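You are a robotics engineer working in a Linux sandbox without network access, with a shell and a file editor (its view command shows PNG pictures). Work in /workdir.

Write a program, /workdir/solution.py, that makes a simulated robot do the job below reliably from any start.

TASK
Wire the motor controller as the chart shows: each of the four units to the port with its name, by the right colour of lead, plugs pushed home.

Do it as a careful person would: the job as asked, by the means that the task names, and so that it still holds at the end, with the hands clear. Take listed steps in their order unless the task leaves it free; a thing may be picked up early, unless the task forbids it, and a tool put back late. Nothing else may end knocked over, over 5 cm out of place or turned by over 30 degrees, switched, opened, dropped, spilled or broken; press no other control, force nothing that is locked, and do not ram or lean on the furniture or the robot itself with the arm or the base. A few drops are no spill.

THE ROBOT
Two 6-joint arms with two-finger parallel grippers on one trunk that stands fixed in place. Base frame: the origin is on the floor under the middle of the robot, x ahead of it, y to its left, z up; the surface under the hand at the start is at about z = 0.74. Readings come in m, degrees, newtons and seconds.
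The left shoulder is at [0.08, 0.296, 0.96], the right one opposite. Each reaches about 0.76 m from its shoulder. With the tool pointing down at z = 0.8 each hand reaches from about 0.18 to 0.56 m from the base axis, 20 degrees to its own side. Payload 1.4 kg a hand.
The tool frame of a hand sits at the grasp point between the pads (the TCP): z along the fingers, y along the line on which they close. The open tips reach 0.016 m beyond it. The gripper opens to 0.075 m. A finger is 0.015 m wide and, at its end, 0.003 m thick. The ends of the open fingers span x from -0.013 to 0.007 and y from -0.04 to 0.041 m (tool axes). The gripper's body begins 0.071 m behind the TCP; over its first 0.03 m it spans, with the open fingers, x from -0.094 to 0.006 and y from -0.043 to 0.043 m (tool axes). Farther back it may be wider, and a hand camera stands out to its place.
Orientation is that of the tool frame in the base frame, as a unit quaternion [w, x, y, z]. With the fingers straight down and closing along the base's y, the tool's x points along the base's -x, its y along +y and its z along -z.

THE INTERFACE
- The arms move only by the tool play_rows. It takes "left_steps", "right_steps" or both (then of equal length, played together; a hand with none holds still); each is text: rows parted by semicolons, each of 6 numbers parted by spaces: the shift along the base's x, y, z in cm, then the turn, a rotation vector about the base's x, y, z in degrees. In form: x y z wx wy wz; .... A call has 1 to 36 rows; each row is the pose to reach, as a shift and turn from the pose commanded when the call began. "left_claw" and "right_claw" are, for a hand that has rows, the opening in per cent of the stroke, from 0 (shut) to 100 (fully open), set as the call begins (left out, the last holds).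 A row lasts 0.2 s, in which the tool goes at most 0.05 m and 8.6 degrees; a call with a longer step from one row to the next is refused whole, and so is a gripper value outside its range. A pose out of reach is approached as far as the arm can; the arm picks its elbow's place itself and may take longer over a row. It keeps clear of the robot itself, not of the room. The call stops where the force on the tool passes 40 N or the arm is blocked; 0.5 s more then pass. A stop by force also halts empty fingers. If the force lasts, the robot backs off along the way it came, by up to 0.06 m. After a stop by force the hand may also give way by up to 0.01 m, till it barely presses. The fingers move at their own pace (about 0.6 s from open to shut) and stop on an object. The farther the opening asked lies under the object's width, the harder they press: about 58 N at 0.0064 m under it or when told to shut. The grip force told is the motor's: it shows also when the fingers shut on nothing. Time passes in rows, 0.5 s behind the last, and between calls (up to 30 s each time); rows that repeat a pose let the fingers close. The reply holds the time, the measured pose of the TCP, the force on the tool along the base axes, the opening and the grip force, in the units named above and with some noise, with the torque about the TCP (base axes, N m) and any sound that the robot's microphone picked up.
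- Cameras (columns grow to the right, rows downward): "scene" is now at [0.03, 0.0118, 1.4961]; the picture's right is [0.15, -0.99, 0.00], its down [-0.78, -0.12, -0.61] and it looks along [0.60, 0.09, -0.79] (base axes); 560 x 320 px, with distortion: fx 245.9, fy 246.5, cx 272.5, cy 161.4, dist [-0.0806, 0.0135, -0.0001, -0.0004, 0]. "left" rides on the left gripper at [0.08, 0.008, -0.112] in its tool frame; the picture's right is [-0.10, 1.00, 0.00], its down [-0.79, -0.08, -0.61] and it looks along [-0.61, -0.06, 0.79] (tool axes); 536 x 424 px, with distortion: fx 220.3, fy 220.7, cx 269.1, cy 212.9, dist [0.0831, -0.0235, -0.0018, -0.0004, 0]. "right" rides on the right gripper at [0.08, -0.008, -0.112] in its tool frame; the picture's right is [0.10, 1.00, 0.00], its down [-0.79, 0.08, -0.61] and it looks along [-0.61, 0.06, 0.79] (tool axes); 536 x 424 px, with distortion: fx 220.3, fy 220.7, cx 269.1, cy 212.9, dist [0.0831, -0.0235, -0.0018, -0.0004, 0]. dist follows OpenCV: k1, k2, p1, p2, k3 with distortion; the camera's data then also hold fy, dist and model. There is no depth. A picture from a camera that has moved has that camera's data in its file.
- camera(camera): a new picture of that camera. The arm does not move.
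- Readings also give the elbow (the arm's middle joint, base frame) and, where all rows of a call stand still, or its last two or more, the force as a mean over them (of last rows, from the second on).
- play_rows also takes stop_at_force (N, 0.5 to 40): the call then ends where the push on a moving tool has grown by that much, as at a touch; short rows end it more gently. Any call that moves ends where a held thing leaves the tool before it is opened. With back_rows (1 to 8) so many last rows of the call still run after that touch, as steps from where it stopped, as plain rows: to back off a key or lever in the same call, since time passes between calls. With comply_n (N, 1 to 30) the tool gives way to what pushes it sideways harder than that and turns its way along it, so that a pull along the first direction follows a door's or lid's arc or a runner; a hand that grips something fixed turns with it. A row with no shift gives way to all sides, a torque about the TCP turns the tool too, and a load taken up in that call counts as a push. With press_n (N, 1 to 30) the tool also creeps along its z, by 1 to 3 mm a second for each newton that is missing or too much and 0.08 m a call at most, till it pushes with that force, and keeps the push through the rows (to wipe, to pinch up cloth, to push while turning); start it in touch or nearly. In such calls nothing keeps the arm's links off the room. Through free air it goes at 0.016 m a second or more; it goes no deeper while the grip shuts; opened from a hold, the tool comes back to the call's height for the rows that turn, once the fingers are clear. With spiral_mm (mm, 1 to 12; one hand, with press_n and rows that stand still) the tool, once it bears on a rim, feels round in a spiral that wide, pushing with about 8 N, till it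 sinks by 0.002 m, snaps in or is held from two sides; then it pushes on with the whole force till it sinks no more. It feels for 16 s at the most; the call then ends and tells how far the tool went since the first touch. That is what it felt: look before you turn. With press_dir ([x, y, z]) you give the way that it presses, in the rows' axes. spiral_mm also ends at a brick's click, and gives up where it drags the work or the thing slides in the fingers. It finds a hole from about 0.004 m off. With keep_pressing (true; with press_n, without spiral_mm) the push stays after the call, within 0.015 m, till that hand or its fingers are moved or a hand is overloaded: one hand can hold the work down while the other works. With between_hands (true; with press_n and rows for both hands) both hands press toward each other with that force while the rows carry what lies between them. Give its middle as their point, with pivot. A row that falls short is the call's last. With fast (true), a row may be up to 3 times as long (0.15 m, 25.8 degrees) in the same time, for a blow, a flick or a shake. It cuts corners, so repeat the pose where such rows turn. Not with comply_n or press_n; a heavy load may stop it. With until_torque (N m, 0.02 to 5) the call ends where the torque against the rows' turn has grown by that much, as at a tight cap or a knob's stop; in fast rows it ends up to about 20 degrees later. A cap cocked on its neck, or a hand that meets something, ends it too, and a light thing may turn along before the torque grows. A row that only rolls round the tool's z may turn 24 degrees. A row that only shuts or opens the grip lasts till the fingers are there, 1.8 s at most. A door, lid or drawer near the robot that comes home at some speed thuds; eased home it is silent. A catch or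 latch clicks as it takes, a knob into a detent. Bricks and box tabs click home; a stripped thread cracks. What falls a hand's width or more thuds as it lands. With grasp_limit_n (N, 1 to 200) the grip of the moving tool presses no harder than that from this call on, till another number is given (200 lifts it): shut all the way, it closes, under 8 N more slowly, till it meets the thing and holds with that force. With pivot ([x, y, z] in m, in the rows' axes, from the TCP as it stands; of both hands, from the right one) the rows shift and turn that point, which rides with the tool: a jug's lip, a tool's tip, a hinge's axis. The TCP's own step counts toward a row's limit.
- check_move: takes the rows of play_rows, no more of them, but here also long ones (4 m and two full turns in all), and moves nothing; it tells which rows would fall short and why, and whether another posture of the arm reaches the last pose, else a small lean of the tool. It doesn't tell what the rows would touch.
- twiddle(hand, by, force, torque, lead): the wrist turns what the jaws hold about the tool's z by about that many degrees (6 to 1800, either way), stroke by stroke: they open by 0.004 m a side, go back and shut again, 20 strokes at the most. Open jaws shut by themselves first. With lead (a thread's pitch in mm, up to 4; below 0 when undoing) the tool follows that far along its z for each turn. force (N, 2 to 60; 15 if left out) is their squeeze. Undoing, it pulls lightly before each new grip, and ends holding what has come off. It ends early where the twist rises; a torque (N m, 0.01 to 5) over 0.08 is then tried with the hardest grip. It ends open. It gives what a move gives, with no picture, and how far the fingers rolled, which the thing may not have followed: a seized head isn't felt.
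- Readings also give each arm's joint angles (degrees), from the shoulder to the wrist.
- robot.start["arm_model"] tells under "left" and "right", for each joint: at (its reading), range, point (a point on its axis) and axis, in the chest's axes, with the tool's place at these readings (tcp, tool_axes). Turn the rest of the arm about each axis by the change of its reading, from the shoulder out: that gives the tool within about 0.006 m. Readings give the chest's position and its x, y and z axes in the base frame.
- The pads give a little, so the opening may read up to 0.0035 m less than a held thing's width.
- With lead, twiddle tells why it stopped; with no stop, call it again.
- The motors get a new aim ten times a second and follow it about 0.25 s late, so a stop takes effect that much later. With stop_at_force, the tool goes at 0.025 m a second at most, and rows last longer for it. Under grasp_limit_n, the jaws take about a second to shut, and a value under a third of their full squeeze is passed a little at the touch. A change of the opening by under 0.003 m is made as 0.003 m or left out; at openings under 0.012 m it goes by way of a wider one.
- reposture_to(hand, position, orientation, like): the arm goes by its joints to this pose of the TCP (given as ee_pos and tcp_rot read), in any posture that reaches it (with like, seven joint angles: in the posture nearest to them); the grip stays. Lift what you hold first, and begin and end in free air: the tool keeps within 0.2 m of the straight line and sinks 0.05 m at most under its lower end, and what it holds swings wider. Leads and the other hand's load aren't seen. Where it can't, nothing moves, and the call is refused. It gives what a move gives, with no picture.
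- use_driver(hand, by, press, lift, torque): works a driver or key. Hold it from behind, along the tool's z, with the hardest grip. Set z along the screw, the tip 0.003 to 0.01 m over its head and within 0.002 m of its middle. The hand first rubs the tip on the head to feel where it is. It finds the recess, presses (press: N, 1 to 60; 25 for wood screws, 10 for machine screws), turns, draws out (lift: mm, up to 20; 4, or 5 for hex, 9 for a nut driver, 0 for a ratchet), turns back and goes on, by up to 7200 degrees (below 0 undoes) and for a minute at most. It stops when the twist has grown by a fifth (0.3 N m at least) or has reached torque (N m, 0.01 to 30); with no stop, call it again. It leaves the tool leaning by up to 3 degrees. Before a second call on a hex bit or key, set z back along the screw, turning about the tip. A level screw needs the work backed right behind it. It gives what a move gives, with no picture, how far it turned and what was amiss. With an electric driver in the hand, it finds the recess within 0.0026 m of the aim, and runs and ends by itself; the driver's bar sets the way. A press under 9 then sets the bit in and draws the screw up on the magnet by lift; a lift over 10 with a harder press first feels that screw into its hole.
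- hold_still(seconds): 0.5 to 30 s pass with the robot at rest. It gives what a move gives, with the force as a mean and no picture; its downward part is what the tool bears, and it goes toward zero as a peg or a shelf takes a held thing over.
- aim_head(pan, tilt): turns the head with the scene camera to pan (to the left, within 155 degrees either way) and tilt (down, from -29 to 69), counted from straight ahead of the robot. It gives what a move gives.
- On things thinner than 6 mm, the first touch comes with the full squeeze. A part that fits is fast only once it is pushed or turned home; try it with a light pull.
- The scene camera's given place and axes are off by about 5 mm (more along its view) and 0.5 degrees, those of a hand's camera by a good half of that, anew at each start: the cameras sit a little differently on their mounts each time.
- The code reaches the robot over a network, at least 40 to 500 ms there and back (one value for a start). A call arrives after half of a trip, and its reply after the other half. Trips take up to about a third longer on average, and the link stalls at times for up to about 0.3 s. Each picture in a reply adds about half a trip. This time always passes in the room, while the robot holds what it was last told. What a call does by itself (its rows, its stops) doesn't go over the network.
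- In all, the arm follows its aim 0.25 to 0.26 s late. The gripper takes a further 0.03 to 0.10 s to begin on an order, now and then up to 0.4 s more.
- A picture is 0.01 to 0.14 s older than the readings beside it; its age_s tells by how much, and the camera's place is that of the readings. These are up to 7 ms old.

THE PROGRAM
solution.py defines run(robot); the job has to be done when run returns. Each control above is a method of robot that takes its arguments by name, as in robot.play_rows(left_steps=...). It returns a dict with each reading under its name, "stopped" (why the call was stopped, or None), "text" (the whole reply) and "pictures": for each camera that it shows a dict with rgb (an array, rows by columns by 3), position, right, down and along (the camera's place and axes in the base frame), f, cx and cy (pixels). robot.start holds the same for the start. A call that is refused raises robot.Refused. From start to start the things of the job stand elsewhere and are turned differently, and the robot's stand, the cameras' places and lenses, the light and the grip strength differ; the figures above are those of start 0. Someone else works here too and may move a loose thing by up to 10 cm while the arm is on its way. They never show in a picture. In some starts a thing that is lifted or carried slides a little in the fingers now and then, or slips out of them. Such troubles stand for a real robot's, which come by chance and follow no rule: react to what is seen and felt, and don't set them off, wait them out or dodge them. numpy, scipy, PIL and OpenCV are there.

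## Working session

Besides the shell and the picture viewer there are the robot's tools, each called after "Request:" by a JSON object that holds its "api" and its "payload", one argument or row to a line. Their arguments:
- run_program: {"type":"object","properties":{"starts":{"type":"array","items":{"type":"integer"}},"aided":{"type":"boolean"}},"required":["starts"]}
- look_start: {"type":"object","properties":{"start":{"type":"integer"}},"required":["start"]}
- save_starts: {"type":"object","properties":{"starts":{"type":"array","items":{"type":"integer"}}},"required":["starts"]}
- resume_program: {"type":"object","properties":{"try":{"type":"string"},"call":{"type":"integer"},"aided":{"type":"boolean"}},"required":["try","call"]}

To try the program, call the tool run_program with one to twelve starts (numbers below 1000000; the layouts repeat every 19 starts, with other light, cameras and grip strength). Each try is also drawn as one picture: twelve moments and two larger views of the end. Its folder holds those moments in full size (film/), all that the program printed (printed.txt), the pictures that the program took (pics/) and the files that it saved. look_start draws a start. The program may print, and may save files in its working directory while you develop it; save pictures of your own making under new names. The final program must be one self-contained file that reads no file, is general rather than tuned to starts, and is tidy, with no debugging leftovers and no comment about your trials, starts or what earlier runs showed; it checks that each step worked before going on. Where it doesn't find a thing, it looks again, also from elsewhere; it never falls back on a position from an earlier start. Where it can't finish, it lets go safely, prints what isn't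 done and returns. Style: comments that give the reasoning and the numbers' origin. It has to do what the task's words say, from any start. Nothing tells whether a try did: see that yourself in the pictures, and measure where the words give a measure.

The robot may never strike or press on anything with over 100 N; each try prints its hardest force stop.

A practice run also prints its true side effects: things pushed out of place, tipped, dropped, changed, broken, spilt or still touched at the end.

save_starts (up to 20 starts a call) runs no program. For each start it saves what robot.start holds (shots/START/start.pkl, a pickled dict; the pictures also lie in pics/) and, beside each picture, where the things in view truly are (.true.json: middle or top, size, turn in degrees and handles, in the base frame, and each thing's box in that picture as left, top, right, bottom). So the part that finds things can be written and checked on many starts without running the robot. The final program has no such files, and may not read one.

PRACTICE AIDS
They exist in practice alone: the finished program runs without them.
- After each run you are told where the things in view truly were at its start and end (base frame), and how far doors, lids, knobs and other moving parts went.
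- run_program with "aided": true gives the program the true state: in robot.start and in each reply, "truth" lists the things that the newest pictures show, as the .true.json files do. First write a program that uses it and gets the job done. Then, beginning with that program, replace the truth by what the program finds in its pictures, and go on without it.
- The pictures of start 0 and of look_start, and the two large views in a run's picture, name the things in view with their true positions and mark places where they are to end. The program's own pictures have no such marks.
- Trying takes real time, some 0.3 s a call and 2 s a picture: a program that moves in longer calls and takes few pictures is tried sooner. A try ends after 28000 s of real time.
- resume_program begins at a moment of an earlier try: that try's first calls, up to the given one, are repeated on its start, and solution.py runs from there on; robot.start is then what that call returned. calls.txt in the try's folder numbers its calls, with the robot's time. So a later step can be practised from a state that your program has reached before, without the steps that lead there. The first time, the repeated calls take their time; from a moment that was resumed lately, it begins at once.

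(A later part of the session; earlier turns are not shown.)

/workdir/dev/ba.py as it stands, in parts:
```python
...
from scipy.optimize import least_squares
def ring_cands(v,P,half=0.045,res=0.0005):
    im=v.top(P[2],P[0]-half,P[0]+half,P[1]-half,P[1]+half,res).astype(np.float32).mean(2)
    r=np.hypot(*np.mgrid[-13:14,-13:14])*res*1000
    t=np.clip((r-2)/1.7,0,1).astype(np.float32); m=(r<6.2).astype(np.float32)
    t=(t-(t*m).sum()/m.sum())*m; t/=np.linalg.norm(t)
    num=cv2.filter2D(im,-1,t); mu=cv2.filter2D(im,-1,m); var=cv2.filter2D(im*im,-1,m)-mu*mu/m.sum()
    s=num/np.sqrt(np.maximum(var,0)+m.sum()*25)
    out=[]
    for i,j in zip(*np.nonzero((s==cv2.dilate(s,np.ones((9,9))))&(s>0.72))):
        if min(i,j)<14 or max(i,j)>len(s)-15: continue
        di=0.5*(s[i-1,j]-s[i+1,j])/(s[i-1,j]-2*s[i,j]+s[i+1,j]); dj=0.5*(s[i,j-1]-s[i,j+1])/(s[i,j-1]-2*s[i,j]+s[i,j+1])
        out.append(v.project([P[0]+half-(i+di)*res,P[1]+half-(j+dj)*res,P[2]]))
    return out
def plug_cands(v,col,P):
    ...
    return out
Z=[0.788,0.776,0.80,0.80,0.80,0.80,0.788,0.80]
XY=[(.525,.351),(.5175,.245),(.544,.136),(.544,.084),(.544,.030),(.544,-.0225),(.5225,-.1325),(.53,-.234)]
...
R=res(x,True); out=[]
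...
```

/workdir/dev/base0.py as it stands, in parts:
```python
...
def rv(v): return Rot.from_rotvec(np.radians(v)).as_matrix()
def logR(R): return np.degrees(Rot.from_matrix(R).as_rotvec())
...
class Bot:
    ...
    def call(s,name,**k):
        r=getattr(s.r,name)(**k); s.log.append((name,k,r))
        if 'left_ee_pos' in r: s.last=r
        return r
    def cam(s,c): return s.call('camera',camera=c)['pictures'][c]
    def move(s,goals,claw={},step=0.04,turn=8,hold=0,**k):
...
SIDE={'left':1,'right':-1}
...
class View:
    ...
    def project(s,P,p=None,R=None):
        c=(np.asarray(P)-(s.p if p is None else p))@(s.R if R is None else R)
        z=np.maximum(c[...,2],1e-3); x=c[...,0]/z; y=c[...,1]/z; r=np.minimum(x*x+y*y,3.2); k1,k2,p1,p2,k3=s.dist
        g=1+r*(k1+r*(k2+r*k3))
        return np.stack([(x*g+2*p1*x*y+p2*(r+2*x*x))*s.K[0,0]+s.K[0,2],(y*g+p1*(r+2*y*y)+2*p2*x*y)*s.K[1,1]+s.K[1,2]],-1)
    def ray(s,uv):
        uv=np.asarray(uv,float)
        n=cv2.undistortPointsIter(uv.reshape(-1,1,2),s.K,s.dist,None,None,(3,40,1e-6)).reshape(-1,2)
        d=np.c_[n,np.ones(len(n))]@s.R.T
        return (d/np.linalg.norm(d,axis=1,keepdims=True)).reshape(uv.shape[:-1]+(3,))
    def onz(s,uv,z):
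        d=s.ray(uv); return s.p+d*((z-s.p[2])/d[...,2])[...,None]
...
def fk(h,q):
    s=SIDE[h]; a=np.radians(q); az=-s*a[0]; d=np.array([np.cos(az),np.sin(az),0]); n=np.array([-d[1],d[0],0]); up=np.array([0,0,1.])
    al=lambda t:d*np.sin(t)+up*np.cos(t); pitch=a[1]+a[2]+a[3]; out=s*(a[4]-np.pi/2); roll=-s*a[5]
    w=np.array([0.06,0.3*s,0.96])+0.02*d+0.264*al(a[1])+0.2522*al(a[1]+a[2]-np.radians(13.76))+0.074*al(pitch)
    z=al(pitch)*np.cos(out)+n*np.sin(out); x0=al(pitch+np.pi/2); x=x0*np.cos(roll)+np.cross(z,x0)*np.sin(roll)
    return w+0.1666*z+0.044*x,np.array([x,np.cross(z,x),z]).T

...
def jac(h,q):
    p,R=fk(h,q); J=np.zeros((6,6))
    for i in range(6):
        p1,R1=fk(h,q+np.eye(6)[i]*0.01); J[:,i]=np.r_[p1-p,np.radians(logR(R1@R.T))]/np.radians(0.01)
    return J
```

View /workdir/tmp/a.png

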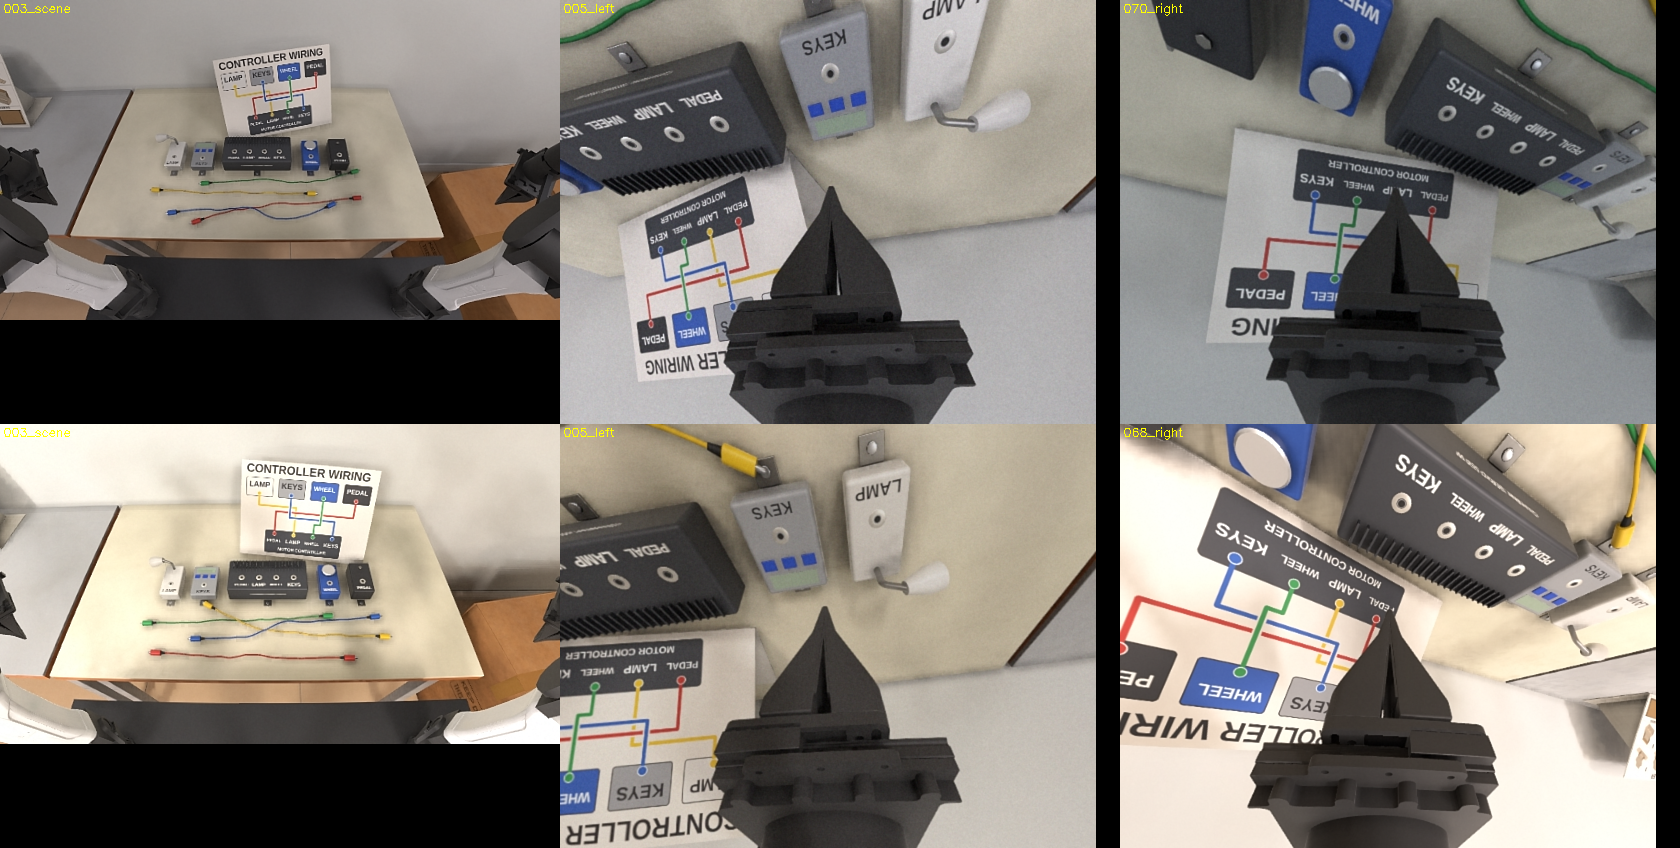

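```bash
cd /workdir; cat > dev/sfm.py <<'E'
import sys; sys.path.insert(0,'dev')
from base0 import *
import scipy.sparse as sp, scipy.sparse.linalg as spl
src=open('dev/ba.py').read(); exec(src[src.index('def ring_cands'):src.index('Z=[0.788')])
st=int(sys.argv[1])
L=pickle.load(open(f'runs/008_start{st}/log.pkl','rb'))
V=[]
for n,k,r in L:
    if 'left_ee_pos' in r: last=r
    if n=='camera':
        if k['camera']=='scene': sc=View(r['pictures']['scene']); plugs=[(t['name'].split()[0],np.array(t['centre'])) for t in r['truth'] if 'plug' in t['name']]
        else: V.append((k['camera'],View(r['pictures'][k['camera']]),{a:b for a,b in last.items() if a not in('truth','pictures')}))
sift=cv2.SIFT_create(1200,contrastThreshold=0.03,enable_precise_upscale=True); F=[]
mask=np.full((424,536),255,np.uint8); cv2.fillPoly(mask,[np.array([[268,170],[185,260],[175,295],[100,300],[100,424],[440,424],[440,300],[365,295],[355,260]])],0)
for c,v,_ in V:
    kp,d=sift.detectAndCompute(cv2.cvtColor(v.rgb,cv2.COLOR_RGB2GRAY),mask); uv=np.array([k.pt for k in kp]); d=np.sqrt(d/d.sum(1,keepdims=True))
    r=v.ray(uv)@v.R; F.append((r[:,:2]/r[:,2:],d))
par={}
def find(a):
    while par.setdefault(a,a)!=a: a=par[a]
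    return a
for i in range(len(V)):
    for j in range(i):
        S=F[i][1]@F[j][1].T; b=S.argmax(1); s2=np.sort(S,1)[:,-2:]; dd=np.sqrt(np.maximum(2-2*s2,0))
        a=np.nonzero((dd[:,1]<0.7*dd[:,0])&(S.argmax(0)[b]==np.arange(len(b))))[0]
        if len(a)<15: continue
        r1=np.c_[F[i][0][a],np.ones(len(a))]@V[i][1].R.T; r2=np.c_[F[j][0][b[a]],np.ones(len(a))]@V[j][1].R.T
        E,m=cv2.findEssentialMat(F[i][0][a],F[j][0][b[a]],np.eye(3),cv2.RANSAC,0.999,0.7/220)
        if m is None or m.sum()<15: continue
        _,Rr,_,_=cv2.recoverPose(E[:3],F[i][0][a],F[j][0][b[a]],np.eye(3),mask=m.copy())
        if np.linalg.norm(logR(Rr.T@V[j][1].R.T@V[i][1].R))>14: continue
        for k in a[m.ravel()>0]: par[find((i,k))]=find((j,b[k]))
T={}
for a in list(par): T.setdefault(find(a),[]).append(a)
T=[t for t in T.values() if len(t)>=3 and len({i for i,_ in t})==len(t)]
Pc=np.array([v.p for _,v,_ in V]); Rc=np.array([v.R for _,v,_ in V])
def tri(t):
    A=np.zeros((3,3));b=np.zeros(3)
    for i,k in t:
        d=Rc[i]@np.r_[F[i][0][k],1]; d/=np.linalg.norm(d); M=np.eye(3)-np.outer(d,d); A+=M; b+=M@Pc[i]
    X=np.linalg.solve(A,b)
    return X if all(0.05<(X-Pc[i])@Rc[i][:,2]<2 for i,_ in t) else None
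def ba(X,ci,pi,uv,w,X0,Xw,scales,Cw=None):
    n=len(V)
    for s in scales:
        c=np.einsum('nji,nj->ni',Rc[ci],X[pi]-Pc[ci]); z=np.maximum(c[:,2],0.02); r=(c[:,:2]/z[:,None]-uv)*220
        e=np.linalg.norm(r,axis=1)*w; ww=w/np.sqrt(1+(e/s)**2)/max(s,.3)
        D=np.zeros((len(c),2,3)); D[:,0,0]=D[:,1,1]=220/z; D[:,:,2]=-220*c[:,:2]/z[:,None]**2
        JX=np.einsum('nab,ncb->nac',D,Rc[ci])*ww[:,None,None]; Jr=np.cross(JX,(X[pi]-Pc[ci])[:,None,:])
        cols=np.c_[ci[:,None]*6+np.arange(6),n*6+pi[:,None]*3+np.arange(3)]
        J=sp.csr_matrix((np.concatenate([-JX,Jr,JX],2).ravel(),(np.repeat(np.arange(2*len(c)),9),np.repeat(cols,2,0).ravel())),shape=(2*len(c),n*6+X.size))
        pw=np.r_[np.tile([1/.05]*3+[1/.3]*3,n),np.repeat(Xw,3)]**2
        pr=np.r_[np.c_[Pc-[v.p for _,v,_ in V],[np.radians(logR(Rc[i]@V[i][1].R.T)) for i in range(n)]].ravel(),(X-X0).ravel()]
        dx=-spl.spsolve((J.T@J+sp.diags(pw+300)).tocsc(),J.T@(r*ww[:,None]).ravel()+pw*pr)
        for i in range(n): Pc[i]+=dx[6*i:6*i+3]; Rc[i]=rv(np.degrees(dx[6*i+3:6*i+6]))@Rc[i]
        X+=dx[6*n:].reshape(-1,3)
    H=(J.T@J).tocsr()
    return e,[H[6*i:6*i+6,6*i:6*i+6].toarray() for i in range(n)]
def setup():
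    tt=[(t,tri(t)) for t in T]; tt=[a for a in tt if a[1] is not None]
    return [a[1] for a in tt],[(i,j,F[i][0][k],1.) for j,(t,_) in enumerate(tt) for i,k in t]
M=np.array([(-.005,.2994,.0342),(-.005,.1963,.0291),(0,.0776,.0587),(0,.0258,.0587),(0,-.0258,.0587),(0,-.0776,.0587),(-.006,-.1887,.0384),(-.0066,-.2882,.0482)])
g=cv2.cvtColor(sc.rgb,7).astype(np.float32); g=cv2.GaussianBlur(g,(0,0),1.3)-cv2.GaussianBlur(g,(0,0),3.5)
G=np.stack(np.meshgrid(np.arange(.48,.6,.001),np.arange(-.12,.12,.001),[.74]),-1).reshape(-1,1,3); u=sc.project(G+M[1:]).astype(np.float32)
O=G[np.sort(cv2.remap(g,u[...,0],u[...,1],1),1)[:,1:4].sum(1).argmax(),0]; rings=M+O
def nrm(v,u): r=v.ray(u)@v.R; return r[:2]/r[2]
import copy
for it in range(4):
    X,obs=setup(); Xw=[0]*len(X); n0=len(X)
    X+=list(rings)+[p for _,p in plugs]; Xw+=[300]*8+[3000]*len(plugs)
    for i,(c,v0,_) in enumerate(V):
        v=copy.copy(v0); v.p=Pc[i].copy(); v.R=Rc[i].copy()
        for j,(col,P) in enumerate(plugs):
            obs+=[(i,n0+8+j,nrm(v,u),0.3) for u in plug_cands(v,col,P)]
        for j,P in enumerate(rings):
            if it and v.p[2]-P[2]>0.25*np.linalg.norm(v.p-P): obs+=[(i,n0+j,nrm(v,u),2.) for u in ring_cands(v,P,0.02 if it==1 else 0.011)]
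    X=np.array(X); ci,pi,uv,w=map(np.array,zip(*obs))
    e,H=ba(X,ci,pi,uv,w,X.copy(),np.array(Xw),[20,20,10,10,5,5,3,3,2,2,1,1] if it<2 else [2,1,1,.5,.5,.5,.5,.5]); rings=X[n0:n0+8].copy()
print(st,'tracks',n0,'median e',np.median(e).round(2),'rings',np.median(e[w==2]/2).round(2),'O',O,rings[2:6].mean(0),'min obs',np.sort(np.bincount(ci[e<1],minlength=len(V)))[:5])
print(((rings-[*rings[2:6,:2].mean(0),.74])*1000).round(1).T)
pickle.dump(dict(V=V,Pc=Pc,Rc=Rc,H=H,rings=rings,plugs=plugs,sc=sc,X=X),open(f'tmp/sfm{st}.pkl','wb'))
E
time (for s in 0 2 3 8 26; do python3 dev/sfm.py $s; done)
```

```text
0 tracks 1132 median e 0.21 rings nan O [0.511 0.047 0.74 ] [0.511  0.047  0.7987] min obs [ 8 22 24 29 43]
[[  -5.    -5.     0.     0.     0.     0.    -6.    -6.6]
 [ 299.4  196.3   77.6   25.8  -25.8  -77.6 -188.7 -288.2]
 [  34.2   29.1   58.7   58.7   58.7   58.7   38.4   48.2]]
2 tracks 906 median e 0.19 rings 0.07 O [ 0.528 -0.035  0.74 ] [ 0.5321 -0.0403  0.7985] min obs [ 1 21 25 29 30]
[[  -5.3   -5.5    0.2    0.1   -0.1   -0.1   -6.2   -6.3]
 [ 298.7  195.9   77.6   25.8  -25.8  -77.5 -188.9 -288.3]
 [  32.    27.6   58.1   58.4   58.7   58.9   39.6   50. ]]
3 tracks 1262 median e 0.19 rings 0.08 O [0.501 0.023 0.74 ] [0.501  0.023  0.7987] min obs [15 26 31 38 43]
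[[  -5.     0.5    0.     0.     0.     0.    -6.    -6.6]
 [ 299.4  199.5   77.6   25.8  -25.8  -77.6 -188.7 -288.2]
 [  34.2   31.2   58.7   58.7   58.7   58.7   38.4   48.2]]
8 tracks 1147 median e 0.19 rings 0.08 O [0.515 0.011 0.74 ] [0.515  0.011  0.7987] min obs [19 35 36 37 43]
[[  10.2   10.4    0.     0.     0.     0.    -3.5   -6.6]
 [ 297.6  195.    77.6   25.8  -25.8  -77.6 -190.7 -288.2]
 [  36.1   31.1   58.7   58.7   58.7   58.7   38.8   48.2]]
26 tracks 1103 median e 0.21 rings nan O [0.508 0.02  0.74 ] [0.508  0.02   0.7987] min obs [16 22 28 34 44]
[[  -5.    -5.     0.     0.     0.     0.    -6.    -6.6]
 [ 299.4  196.3   77.6   25.8  -25.8  -77.6 -188.7 -288.2]
 [  34.2   29.1   58.7   58.7   58.7   58.7   38.4   48.2]]
numpy/_core/fromnumeric.py:3860: RuntimeWarning: Mean of empty slice.
  return _methods._mean(a, axis=axis, dtype=dtype,
numpy/_core/_methods.py:144: RuntimeWarning: invalid value encountered in scalar divide
  ret = ret.dtype.type(ret / rcount)
numpy/_core/fromnumeric.py:3860: RuntimeWarning: Mean of empty slice.
  return _methods._mean(a, axis=axis, dtype=dtype,
numpy/_core/_methods.py:144: RuntimeWarning: invalid value encountered in scalar divide
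  ret = ret.dtype.type(ret / rcount)

real	4m44.711s
user	5m43.665s
sys	0m10.331s
```

```bash
cd /workdir; sed -i 's/; rings=M+O$/; O=O+[0.021*(st!=2),0,0]; rings=M+O/; s/0.02 if it==1 else 0.011/[0,0.026,0.016,0.011][it]/; s/Xw+=\[300\]\*8/Xw+=[60]*8/' dev/sfm.py; export OMP_NUM_THREADS=1 OPENBLAS_NUM_THREADS=1; (for s in 0 3 ; do python3 dev/sfm.py $s; done) > tmp/o1 & (for s in 8 26 2; do python3 dev/sfm.py $s; done) > tmp/o2; wait; cat tmp/o1 tmp/o2
cat > tmp/t.py <<'E'
import sys; sys.path.insert(0,'dev')
from base0 import *
D=pickle.load(open('tmp/sfm2.pkl','rb'))
for (h,v,rd),p,R in zip(D['V'],D['Pc'],D['Rc']):
    if h!='right': continue
    pt=np.array(rd[h+'_ee_pos']); q=np.array(rd[h+'_joint angles'])[[0,1,3,4,5,6]]; dR=R@v.R.T; dt=p+dR@(pt-v.p)-pt
    print(q.round().astype(int),'rot',logR(dR).round(1),'tcp',(dt*1000).round(0),'dq',np.degrees(np.linalg.solve(jac(h,q),np.r_[dt,np.radians(logR(dR))])).round(1))
E
python3 tmp/t.py
```

```text
0 tracks 1132 median e 0.21 rings 0.08 O [0.532 0.047 0.74 ] [0.5322 0.0584 0.798 ] min obs [12 23 30 32 46]
[[  -5.3   -5.5    0.2    0.1   -0.1   -0.2   -6.4   -6.8]
 [ 299.   196.4   77.7   25.9  -25.9  -77.7 -189.1 -288.4]
 [  33.4   28.2   57.9   57.9   58.    58.    38.2   48.1]]
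3 tracks 1262 median e 0.19 rings 0.06 O [0.522 0.023 0.74 ] [0.5312 0.0098 0.8003] min obs [14 29 33 41 47]
[[  -5.9   -5.7   -0.1   -0.     0.     0.    -5.7   -5.8]
 [ 299.1  196.5   77.7   25.9  -25.9  -77.7 -189.2 -288.7]
 [  36.6   31.2   60.5   60.4   60.2   60.    39.9   49.4]]
8 tracks 1146 median e 0.19 rings 0.07 O [0.536 0.011 0.74 ] [0.5312 0.0099 0.8006] min obs [17 35 40 42 46]
[[  -6.    -5.8   -0.1   -0.     0.     0.1   -5.5   -5.5]
 [ 298.7  196.1   77.6   25.9  -25.9  -77.6 -189.1 -288.6]
 [  36.    30.9   60.6   60.6   60.6   60.6   40.7   50.5]]
26 tracks 1103 median e 0.2 rings 0.07 O [0.529 0.02  0.74 ] [0.531  0.0094 0.8004] min obs [19 22 33 36 48]
[[  -5.3   -5.3    0.1    0.    -0.    -0.1   -6.    -6.2]
 [ 298.6  196.    77.5   25.8  -25.8  -77.5 -188.8 -288.1]
 [  35.1   30.2   60.2   60.3   60.4   60.5   40.7   50.7]]
2 tracks 906 median e 0.19 rings 0.07 O [ 0.528 -0.035  0.74 ] [ 0.5323 -0.0405  0.7978] min obs [ 1 21 25 29 30]
[[  -5.4   -5.6    0.2    0.1   -0.1   -0.2   -6.3   -6.4]
 [ 298.8  196.    77.6   25.8  -25.9  -77.5 -188.9 -288.3]
 [  31.6   27.1   57.5   57.7   57.9   58.2   38.8   49. ]]
[ 6 39 63 60 90  1] rot [-0.5  4.8  0.2] tcp [ -2.   0. -12.] dq [ 0.1  5.4 -6.8  6.3 -0.1 -0.1]
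[25 48 47 62 91  3] rot [-2.5  4.9  0.7] tcp [ -5.  -5. -17.] dq [-0.2  5.9 -7.7  7.4 -0.2 -0.9]
[ 28  53  41  69 103  37] rot [-2.7  5.1  0.6] tcp [ -6.  -9. -17.] dq [-0.6  5.5 -7.   7.  -0.4 -1.1]
[ 11  19 100  28  86  -7] rot [-1.1  5.   0.1] tcp [  1.  -3. -17.] dq [-0.4  4.9 -4.7  4.9 -0.1 -0.5]
[ 26  62  20  76  86 -11] rot [-2.8  5.5  1.3] tcp [-20.   1. -22.] dq [ 1.1  3.4 -2.7  5.5  0.1 -0.2]
[ 23  38  65  63  80 -36] rot [-2.3  4.5  0.2] tcp [ -1.  -6. -13.] dq [-0.5  5.2 -5.9  6.   0.1 -0.8]
[ 2 34 68 70 89 -5] rot [0.1 4.7 0.1] tcp [-0.  2. -9.] dq [ 0.1  5.2 -6.1  5.6 -0.2  0.1]
[ 3 27 85 61 96 39] rot [ 0.1  4.8 -0. ] tcp [ -1.  -2. -10.] dq [-0.4  4.8 -4.7  4.6 -0.4 -0.3]
[ 19  28 100  61 118 -74] rot [-1.5  4.2 -0.2] tcp [ 2. -6. -8.] dq [-1.   4.  -3.3  3.3  0.1 -0.9]
[ 37  35  92  66 120 -64] rot [-3.1  3.4 -0. ] tcp [  5. -10.  -7.] dq [-1.6  3.6 -2.7  2.9  0.8 -1.6]
[ 19  35  88  73 115 -53] rot [-1.3  4.1 -0.1] tcp [ 3. -5. -4.] dq [-0.9  4.  -4.1  4.   0.2 -0.9]
[ 22  19 118  46 118 -84] rot [-1.7  4.1 -0.1] tcp [  2.  -7. -10.] dq [-1.3  4.  -2.5  2.4  0.1 -1.4]
[ 30  30  97  59 122 -77] rot [-2.4  3.8  0.1] tcp [ 4. -9. -9.] dq [-1.4  3.6 -2.8  2.8  0.3 -1.7]
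[ 41  42  72  81 118 -59] rot [-3.4  3.3  0.1] tcp [  5. -11.  -7.] dq [-1.5  3.5 -2.8  3.4  0.8 -1.6]
[ 38  43  85  66 121 -66] rot [-3.3  3.5 -0. ] tcp [  6. -11.  -8.] dq [-1.6  3.7 -3.3  3.4  0.8 -1.7]
[ 14  28 110  42 123 -91] rot [-1.   4.5 -0. ] tcp [  1.  -5. -11.] dq [-0.8  4.  -3.5  3.6 -0.2 -1. ]
[34 30 82 38 90  1] rot [-3.5  4.2  0.3] tcp [  4. -11. -19.] dq [-1.3  4.7 -4.8  5.5 -0.4 -1.7]
[ 24  14 120  -6  85  -4] rot [-2.7  4.6  0.3] tcp [  6.  -6. -22.] dq [-1.2  4.7 -4.1  4.9 -0.8 -1.4]
[  0  14 129 -18  84  -4] rot [-0.   5.   0.2] tcp [  6.   1. -21.] dq [ 0.1  4.8 -4.8  5.  -0.1 -0.1]
[ 22  22 121 -22  84  -4] rot [-2.5  4.6  0.4] tcp [  7.  -5. -22.] dq [-1.   4.2 -4.7  5.8 -0.9 -1.2]
[ 15  15 131 -18  91   0] rot [-1.6  4.9  0.5] tcp [  6.  -3. -21.] dq [-0.9  4.8 -4.6  4.9 -0.9 -1. ]
[ 16  19 132 -28  96   4] rot [-1.7  4.9  0.3] tcp [  8.  -5. -21.] dq [-1.1  4.4 -4.9  5.5 -1.1 -1. ]
[  1  12 124  -8  85  -4] rot [-0.2  5.   0.2] tcp [  5.   0. -21.] dq [ 0.   5.  -4.5  4.6 -0.1 -0.1]
[ 34  29 103  -6  98   6] rot [-3.7  4.2  0.6] tcp [  7.  -8. -24.] dq [-1.3  4.3 -4.7  5.7 -1.2 -1.8]
[  9  12 137 -24  88  -2] rot [-1.   5.   0.3] tcp [  7.  -2. -21.] dq [-0.5  5.  -4.7  4.9 -0.5 -0.6]
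```

```bash
cd /workdir; cat > dev/errfit.py <<'E'
import sys; sys.path.insert(0,'dev')
from base0 import *
M=np.array([(-.0058,.299,.035),(-.0058,.1962,.03),(0,.0776,.06),(0,.0259,.06),(0,-.0259,.06),(0,-.0776,.06),(-.0058,-.189,.04),(-.0058,-.2884,.05)])
def load(st):
    D=pickle.load(open(f'tmp/sfm{st}.pkl','rb')); r=D['rings']; O=np.r_[r[2:6,:2].mean(0),.7402]; W=M+O
    P=np.array([p for _,p in D['plugs']]); a=np.r_[r,P];b=np.r_[W,P]; w=np.r_[np.ones(8),np.ones(len(P))*0.01]
    ca=np.average(a,0,w);cb=np.average(b,0,w); R=Rot.align_vectors(b-cb,a-ca,w)[0].as_matrix()
    D['Pc']=(D['Pc']-ca)@R.T+cb; D['Rc']=R@D['Rc']; D['X']=(D['X']-ca)@R.T+cb; D['O']=O; D['rings']=W
    return D
def grav(h,q):
    def U(q):
        p,R=fk(h,q); a=np.radians(q); z3=.264*np.cos(a[1]); z4=z3+.2522*np.cos(a[1]+a[2]-.24)
        return 9.8*(1.47*z3/2+0.98*(z3+z4)/2+0.5*z4+0.5*(p-.1666*R[:,2]-.044*R[:,0])[2]+0.6*(p-0.1*R[:,2]-0.04*R[:,0])[2])
    return np.array([(U(q-np.eye(6)[i]*.5)-U(q+np.eye(6)[i]*.5))/np.radians(1) for i in range(6)])
def sk(v): return np.cross(np.eye(3),v)
if __name__=='__main__':
 from scipy.optimize import least_squares
 for mode in (0,1,2):
  print('mode',mode)
  for st in (0,2,3,8,26):
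   D=load(st)
   for hand in SIDE:
    O=[(v,np.array(rd[h+'_joint angles'])[[0,1,3,4,5,6]],p,R) for (h,v,rd),p,R,H in zip(D['V'],D['Pc'],D['Rc'],D['H']) if h==hand and np.linalg.inv(H+np.eye(6))[:3,:3].trace()<0.001**2]
    G=[grav(hand,o[1]) for o in O]; F0=[fk(hand,o[1]) for o in O]
    def f(x,split=False):
        r=[]
        for (v,q,pc,Rc),g,(p0,R0) in zip(O,G,F0):
            dq=x[:6].copy()
            if mode>=1: dq+=x[12:18]*g
            if mode==2: dq+=x[18:24]*np.tanh(g/0.1)
            p1,R1=fk(hand,q+dq); Dm=R1@R0.T
            p=p1+Dm@(v.p-p0)+R1@x[6:9]/1000; R=Dm@v.R@rv(x[9:12]); E=Rc@R.T
            r.append(np.r_[(pc+E@(p1-p)-p1)*1000,logR(E)*4])
        if split: return np.array(r)
        return np.r_[np.concatenate(r),x[:6]/5,x[6:9]/5,x[9:12]/0.5,x[12:]/2]
    x=least_squares(f,np.zeros(24),loss='soft_l1').x; r=f(x,True)
    print(st,hand[0],len(O),'dq',x[:6].round(1),'cam',x[6:9].round(1),x[9:12].round(1),x[13:17].round(2) if mode else '',x[21:24].round(2) if mode==2 else '','| mm',r[:,:3].std(0).round(1),'deg',(r[:,3:].std(0)/4).round(2))
E
python3 dev/errfit.py
```

```text
mode 0
0 l 23 dq [ 0.5  0.3  0.3 -0.2 -0.1 -3.3] cam [ 2.1 -0.6  1.6] [-0.2  0.2  0.2]   | mm [1.1 0.8 1.4] deg [0.42 0.15 0.3 ]
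0 r 22 dq [ 0.4 -1.4  2.4 -2.   0.3  1.9] cam [ 1.8 -6.6  1.4] [-0.1 -0.3 -0. ]   | mm [2.4 1.4 1.1] deg [0.27 0.2  0.27]
2 l 20 dq [ 1.2 -2.5  4.5 -6.3  2.7  0.5] cam [-7.  -5.4  0.2] [-0.4  0.2  0.2]   | mm [4.9 3.1 2.9] deg [0.34 0.18 0.26]
2 r 23 dq [-0.4  2.3 -2.8  4.  -0.6 -0.7] cam [ 1.1 -2.1  7.1] [ 1.  -0.1  0. ]   | mm [3.7 3.7 1.8] deg [0.44 0.28 0.28]
3 l 23 dq [ 0.3  5.2 -6.1  6.7  2.6  0.4] cam [ 4.4  2.3 -0.2] [ 0.2  0.  -0. ]   | mm [2.1 3.7 3.5] deg [0.26 0.24 0.33]
3 r 24 dq [ 1.  -2.6  4.8 -5.8  1.4 -0.9] cam [-2.1  1.2 -1.6] [-0.3 -0.3 -0.2]   | mm [4.5 2.8 2.2] deg [0.4  0.14 0.34]
8 l 24 dq [-0.1  2.4 -2.3  2.6  0.4 -0.9] cam [ 0.6  2.  -2.9] [ 0.2  0.  -0. ]   | mm [1.5 2.3 2.2] deg [0.24 0.15 0.21]
8 r 24 dq [ 0.4 -1.8  3.  -2.5  0.4  4.6] cam [-1.8 -1.5 -1.1] [-0.2 -0.2 -0.1]   | mm [3.9 2.9 1.8] deg [1.78 1.4  0.59]
26 l 24 dq [ 0.3 -0.   0.6 -0.2 -0.2 -0.4] cam [-0.6  0.7  0.9] [-0.1  0.1  0.1]   | mm [0.9 0.8 0.9] deg [0.23 0.1  0.21]
26 r 24 dq [ 0.1  2.4 -2.4  2.9  0.7 -1. ] cam [ 0.6 -1.8 -0. ] [ 0.4 -0.1  0. ]   | mm [2.2 4.9 5.2] deg [1.58 1.71 0.84]
mode 1
0 l 23 dq [ 0.5  0.8 -0.4 -0.3  0.1 -3.3] cam [ 1.9 -0.7  1.6] [-0.   0.   0.1] [-0.06  0.17 -0.13  2.08]  | mm [1.  0.7 1.2] deg [0.41 0.16 0.28]
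0 r 22 dq [ 0.7 -2.3  2.1 -1.9  0.9  2. ] cam [ 2.  -7.7  3.7] [-0.1  0.   0.2] [0.05 0.1  0.28 3.47]  | mm [2.  1.4 1.2] deg [0.3  0.24 0.2 ]
2 l 20 dq [ 1.8 -5.9  6.3 -5.3  3.1  0.9] cam [-3.7 -2.6  5.7] [-0.4  0.2  0.2] [ 0.25 -0.31  0.4   4.04]  | mm [2.6 3.6 1.4] deg [0.56 0.33 0.27]
2 r 23 dq [-0.5  2.7 -2.8  4.1 -0.6 -0.8] cam [ 0.7 -1.6  7.6] [ 0.8 -0.   0. ] [-0.03 -0.03  0.36 -1.08]  | mm [3.6 3.7 1.5] deg [0.46 0.29 0.28]
3 l 23 dq [ 0.2  6.7 -6.9  6.8  2.4  0.3] cam [2.9 2.2 0.2] [-0.   0.1  0. ] [-0.18  0.2  -0.07 -1.57]  | mm [2.3 3.6 1.8] deg [0.24 0.45 0.35]
3 r 24 dq [ 1.6 -5.2  5.5 -5.3  2.3 -0.5] cam [-1.3 -1.8  3.3] [-0.4  0.   0.1] [ 0.17 -0.03  0.31  4.84]  | mm [3.2 2.8 1.5] deg [0.53 0.23 0.31]
8 l 24 dq [-0.2  3.4 -3.1  2.5  0.3 -1. ] cam [-0.5  1.4 -2.5] [ 0.1  0.  -0. ] [-0.12  0.17  0.15 -1.18]  | mm [1.6 2.2 1.1] deg [0.26 0.27 0.2 ]
8 r 24 dq [ 0.6 -3.   2.1 -2.4  1.1  4.7] cam [-2.  -2.1  1.7] [-0.3  0.2  0.3] [0.08 0.23 0.53 3.17]  | mm [3.7 2.9 1.7] deg [1.8  1.4  0.53]
26 l 24 dq [ 0.3 -0.1  0.1 -0.2  0.1 -0.4] cam [-0.7  0.6  1.6] [-0.1  0.  -0. ] [-0.01  0.11  0.19  1.26]  | mm [0.8 0.7 0.9] deg [0.22 0.12 0.18]
26 r 24 dq [-0.1  3.6 -4.1  3.   0.8 -1.1] cam [-0.7 -1.1  0.6] [0.2 0.  0.1] [-0.13  0.34  0.32 -0.84]  | mm [2.3 4.9 4.7] deg [1.56 1.72 0.81]
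mode 2
0 l 23 dq [ 0.4  1.   0.4 -0.4  0.5 -3.4] cam [ 1.6 -1.9  1. ] [-0.3 -0.4 -0.2] [-0.08 -0.03 -0.79  0.15] [0.74 0.45 0.01] | mm [1.1 0.7 0.9] deg [0.43 0.19 0.2 ]
0 r 22 dq [ 0.5 -1.7  2.4 -2.   1.2  1.8] cam [ 1.4 -5.7  3.4] [-0.5  0.3  0.5] [ 0.03 -0.06 -0.53 -0.45] [1.   0.59 0.02] | mm [1.9 1.1 0.9] deg [0.34 0.24 0.16]
2 l 20 dq [ 1.7 -5.3  5.9 -5.3  3.3  1. ] cam [-4.4 -3.1  6.4] [-0.8  0.   0.1] [ 0.25 -0.37  0.13  0.24] [0.53 0.86 0.11] | mm [2.4 3.3 1.4] deg [0.63 0.36 0.24]
2 r 23 dq [-0.5  2.6 -2.5  4.1 -0.6 -0.9] cam [ 0.8 -1.   7. ] [ 0.7 -0.   0. ] [-0.05 -0.05  0.06  0.19] [ 0.25 -0.35  0.02] | mm [3.5 3.7 1.4] deg [0.45 0.26 0.28]
3 l 23 dq [-0.1  6.9 -5.   6.7  2.8  0.1] cam [ 2.8  0.2 -1.7] [-0.2 -0.4 -0.3] [-0.23 -0.12 -1.48  0.6 ] [ 1.21 -0.46 -0.07] | mm [2.1 3.7 1.4] deg [0.29 0.39 0.26]
3 r 24 dq [ 1.6 -4.4  6.1 -5.2  3.  -0.4] cam [-1.5 -0.8  3.8] [-0.9  0.6  0.5] [ 0.16 -0.31 -0.93  0.38] [ 1.34  0.91 -0.02] | mm [2.7 2.5 1.3] deg [0.63 0.36 0.21]
8 l 24 dq [-0.3  3.2 -2.2  2.4  0.5 -1.1] cam [-0.4  0.5 -3. ] [ 0.  -0.2 -0.2] [-0.14  0.04 -0.32  0.36] [ 0.45 -0.29  0.04] | mm [1.6 2.2 1. ] deg [0.27 0.23 0.16]
8 r 24 dq [ 0.6 -2.4  2.5 -2.4  1.4  4.6] cam [-2.2 -1.2  1.7] [-0.6  0.5  0.5] [ 0.07  0.07 -0.09 -0.29] [ 0.66  0.62 -0.  ] | mm [3.3 3.1 1.7] deg [1.75 1.5  0.48]
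26 l 24 dq [ 0.2  0.2  0.8 -0.3  0.3 -0.4] cam [-0.9 -0.3  1.1] [-0.3 -0.2 -0.2] [-0.03 -0.08 -0.34  0.13] [0.56 0.24 0.03] | mm [0.7 0.7 0.7] deg [0.24 0.1  0.14]
26 r 24 dq [-0.2  3.7 -3.5  3.   0.9 -1.3] cam [-0.9  0.5 -0.6] [-0.1  0.2  0.2] [-0.15  0.25 -0.35  0.23] [ 0.59 -0.41  0.01] | mm [2.  5.  4.6] deg [1.54 1.8  0.78]
```

```bash
cd /workdir; python3 - <<'E'
s=open('dev/errfit.py').read()
s=s.replace("p1,R1=fk(hand,q+dq); Dm","p1,R1=fk(hand,q+dq); B=rv([x[27],x[28],0]); c=np.array([.06,.3*SIDE[hand],.92]); p1=c+B@(p1-c)+x[24:27]/1000; R1=B@R1; Dm")
s=s.replace("x[12:]/2]","x[12:24]/1,x[24:27]/50,x[27:]/2]").replace("zeros(24)","zeros(29)").replace("(0,1,2)","(0,2)").replace("x[9:12].round(1),","'base',x[24:].round(1),").replace("r[:,:3].std(0)","(1.5*np.median(abs(r[:,:3]),0))").replace("r[:,3:].std(0)","1.5*np.median(abs(r[:,3:]),0)").replace("x[21:24]","x[21:23]")
open('dev/errfit.py','w').write(s)
E
python3 dev/errfit.py
```

```text
mode 0
0 l 23 dq [-0.3  1.3 -0.3  0.9 -1.1 -3.8] cam [ 1.2 -1.3 -0.5] base [ 0.9 -4.6 -9.4  0.1 -1.9]   | mm [0.5 0.5 0.4] deg [0.08 0.1  0.12]
0 r 22 dq [-0.1  0.4 -0.4 -0.4 -0.5  1.6] cam [ 1.5 -4.7 -2.4] base [ -5.5  -0.7 -10.1  -0.1  -1.2]   | mm [0.5 0.8 0.5] deg [0.11 0.11 0.13]
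2 l 20 dq [ 0.4  1.1 -0.4 -4.4  2.  -0.1] cam [-4.2 -1.   2.3] base [-20.5  -5.1  -2.    0.1  -1.1]   | mm [0.6 0.7 0.6] deg [0.09 0.12 0.11]
2 r 23 dq [ 0.1  1.9 -0.4  4.5 -1.1 -0.1] cam [-1.2 -0.5  4.1] base [15.1 -2.9 -7.2 -0.1 -1.9]   | mm [0.7 0.9 0.5] deg [0.06 0.1  0.21]
3 l 23 dq [ 0.3  2.1 -2.6  8.1  1.5  0.6] cam [0.6 3.6 0.8] base [ 15.5  -4.5 -15.4   0.4  -1.7]   | mm [1.2 1.8 0.8] deg [0.09 0.14 0.07]
3 r 24 dq [ 0.2  0.7  0.  -3.4  0.4 -1.4] cam [-0.5 -0.3 -1. ] base [-16.2   2.   -6.7  -0.1  -1.5]   | mm [0.5 0.9 0.4] deg [0.1  0.14 0.13]
8 l 24 dq [-0.1  0.9 -0.1  3.6 -0.2 -0.7] cam [-2.  2. -3.] base [ 11.1  -2.5 -10.7   0.1  -1.6]   | mm [0.6 0.8 0.6] deg [0.08 0.15 0.15]
8 r 24 dq [ 0.1  0.1  0.4 -1.3 -0.3  4.6] cam [-1.4 -1.  -2.8] base [-6.8 -1.6 -4.4 -0.3 -0.8]   | mm [0.6 0.6 0.3] deg [0.17 0.11 0.15]
26 l 24 dq [-0.1  0.7 -0.1  0.7 -0.7 -0.5] cam [-1.1 -0.1 -1. ] base [ 0.3 -1.3 -6.9  0.1 -1.2]   | mm [0.6 0.5 0.4] deg [0.1  0.1  0.17]
26 r 24 dq [ 0.2  0.1 -0.3  4.2 -0.1 -0.7] cam [-1.3 -1.9 -1. ] base [ 11.9   1.7 -12.2  -0.5  -1. ]   | mm [0.6 1.1 0.7] deg [0.08 0.09 0.17]
mode 2
0 l 23 dq [-0.3  1.2 -0.2  0.8 -0.6 -3.8] cam [ 1.1 -1.4  0.9] base [ 1.3 -4.7 -8.9 -0.  -2.1] [0.01 0.03 0.2  0.01] [0.15 0.31] | mm [0.4 0.6 0.3] deg [0.04 0.09 0.1 ]
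0 r 22 dq [-0.1 -0.5 -0.5 -0.3  0.2  1.6] cam [ 0.7 -4.3 -0.8] base [ -4.5  -0.5 -11.4   0.1  -1.3] [ 0.05  0.08  0.4  -0.05] [0.22 0.23] | mm [0.4 0.6 0.3] deg [0.07 0.09 0.13]
2 l 20 dq [ 0.4  0.  -0.5 -4.   2.2 -0.1] cam [-4.7 -1.4  2.8] base [-18.9  -5.5  -5.2  -0.   -1.3] [ 0.07  0.05  0.4  -0.01] [0.01 0.16] | mm [0.5 0.8 0.4] deg [0.06 0.15 0.13]
2 r 23 dq [ 0.2 -0.2  0.5  4.8 -0.4 -0. ] cam [-2.  -0.1  4.9] base [ 17.8  -2.6 -11.4   0.1  -1.9] [ 0.12 -0.1   0.5  -0.15] [0.19 0.35] | mm [0.5 0.6 0.8] deg [0.06 0.12 0.23]
3 l 23 dq [ 0.2 -0.2 -1.4  8.8  2.   0.5] cam [-0.1  2.3  0.3] base [ 18.9  -5.4 -21.6   0.3  -1.6] [ 0.12 -0.15 -0.03  0.04] [ 0.44 -0.03] | mm [0.8 1.3 0.7] deg [0.09 0.09 0.11]
3 r 24 dq [ 0.2 -0.3  0.  -3.2  0.9 -1.4] cam [-1.1  0.1  0.4] base [-15.3   2.5  -8.4   0.   -1.5] [ 0.06  0.03  0.28 -0.09] [0.23 0.18] | mm [0.2 0.8 0.4] deg [0.05 0.09 0.09]
8 l 24 dq [-0.1 -0.3  0.3  3.8  0.2 -0.8] cam [-2.5  1.5 -2. ] base [ 12.7  -3.1 -12.9  -0.1  -1.7] [ 0.07 -0.04  0.32  0.09] [0.18 0.14] | mm [0.4 0.6 0.7] deg [0.07 0.13 0.09]
8 r 24 dq [ 0.1  0.3 -0.5 -1.4  0.3  4.5] cam [-1.8 -0.5 -1.3] base [-6.8 -1.8 -3.3 -0.2 -0.9] [-0.01  0.19  0.17 -0.19] [0.21 0.29] | mm [0.4 0.5 0.2] deg [0.04 0.06 0.12]
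26 l 24 dq [-0.1  0.5 -0.   0.7 -0.3 -0.6] cam [-1.4 -0.4  0.3] base [ 1.2 -1.5 -7.  -0.1 -1.4] [ 0.03  0.02  0.17 -0.  ] [0.23 0.28] | mm [0.2 0.5 0.3] deg [0.04 0.09 0.12]
26 r 24 dq [ 0.2 -1.6 -0.1  4.4  0.6 -0.8] cam [-2.4 -1.  -0.1] base [ 13.8   2.3 -15.4  -0.3  -0.8] [ 0.09  0.03  0.46 -0.02] [0.21 0.1 ] | mm [0.6 0.6 0.6] deg [0.07 0.12 0.11]
```

```bash
cd /workdir
cat > tmp/t.py <<'E'
import sys; sys.path.insert(0,'dev')
from errfit import *
D=load(8); O=D['O']
for (h,v,rd),p,R in zip(D['V'],D['Pc'],D['Rc']): v.p=p; v.R=R
ims=[]
for y0,y1,hh in [(.25,.39,.035),(.15,.25,.03),(0,.14,.06),(-.14,0,.06),(-.23,-.15,.04),(-.33,-.245,.05)]:
    c=O+[0,(y0+y1)/2,hh]
    def sc(v):
        u=v.project(c+np.array([[a,b,0] for a in(-.06,.06) for b in (-.04,.04)]))
        return np.linalg.norm((v.p-c)[:2])+((u[:,1]<0)|(u[:,1]>180+abs(u[:,0]-268)*.7)|(u[:,0]<0)|(u[:,0]>535)).sum()*.1
    v=min([v for _,v,_ in D['V']],key=sc)
    im=v.top(c[2],O[0]-.08,O[0]+.10,O[1]+y0,O[1]+y1,.0004)[:450].copy()
    for x in range(-80,100,20): r=int((100-x)/.4); cv2.line(im,(0,r),(8,r),(255,0,0)); cv2.putText(im,str(x),(9,r+3),0,.3,(255,0,0))
    for y in range(-340,400,20): r=int((y1*1000-y)/.4); cv2.line(im,(r,0),(r,8),(255,0,0)); cv2.putText(im,str(y),(r-10,18),0,.3,(255,0,0))
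    ims.append(im)
top=np.hstack(ims)
X=(D['X']-O)*1000; k=(abs(X[:,0]-20)<130)&(abs(X[:,1])<400)&(X[:,2]<130)
im=np.full((330,top.shape[1],3),255,np.uint8)
for z in range(0,130,20): cv2.line(im,(0,300-z*2),(1700,300-z*2),(200,200,200)); cv2.putText(im,str(z),(0,300-z*2),0,.4,(0,0,0))
for x,y,z in X[k]: cv2.circle(im,(int(820-y*2),int(300-z*2)),1,(255,0,0) if x<-35 else (0,0,0) if x<100 else (0,200,255),-1)
cv2.imwrite('tmp/a.png',np.vstack([top,im])[...,::-1])
sc=D['sc']; print(O)
for st in (0,3):
    D=load(st); print(D['sc'].onz(np.array([[70,237],[444,237],[135,91],[388,89]] if st==0 else [[50,252],[484,252],[121,82],[415,82]]),.74)-D['O'])
E
python3 tmp/t.py
```

```text
[0.5312 0.0099 0.7402]
[[-0.2914  0.5915 -0.0002]
 [-0.2881 -0.6032 -0.0002]
 [ 0.4019  0.5934 -0.0002]
 [ 0.4132 -0.6058 -0.0002]]
[[-0.298   0.608  -0.0002]
 [-0.2984 -0.5967 -0.0002]
 [ 0.4005  0.6154 -0.0002]
 [ 0.3985 -0.5989 -0.0002]]
```

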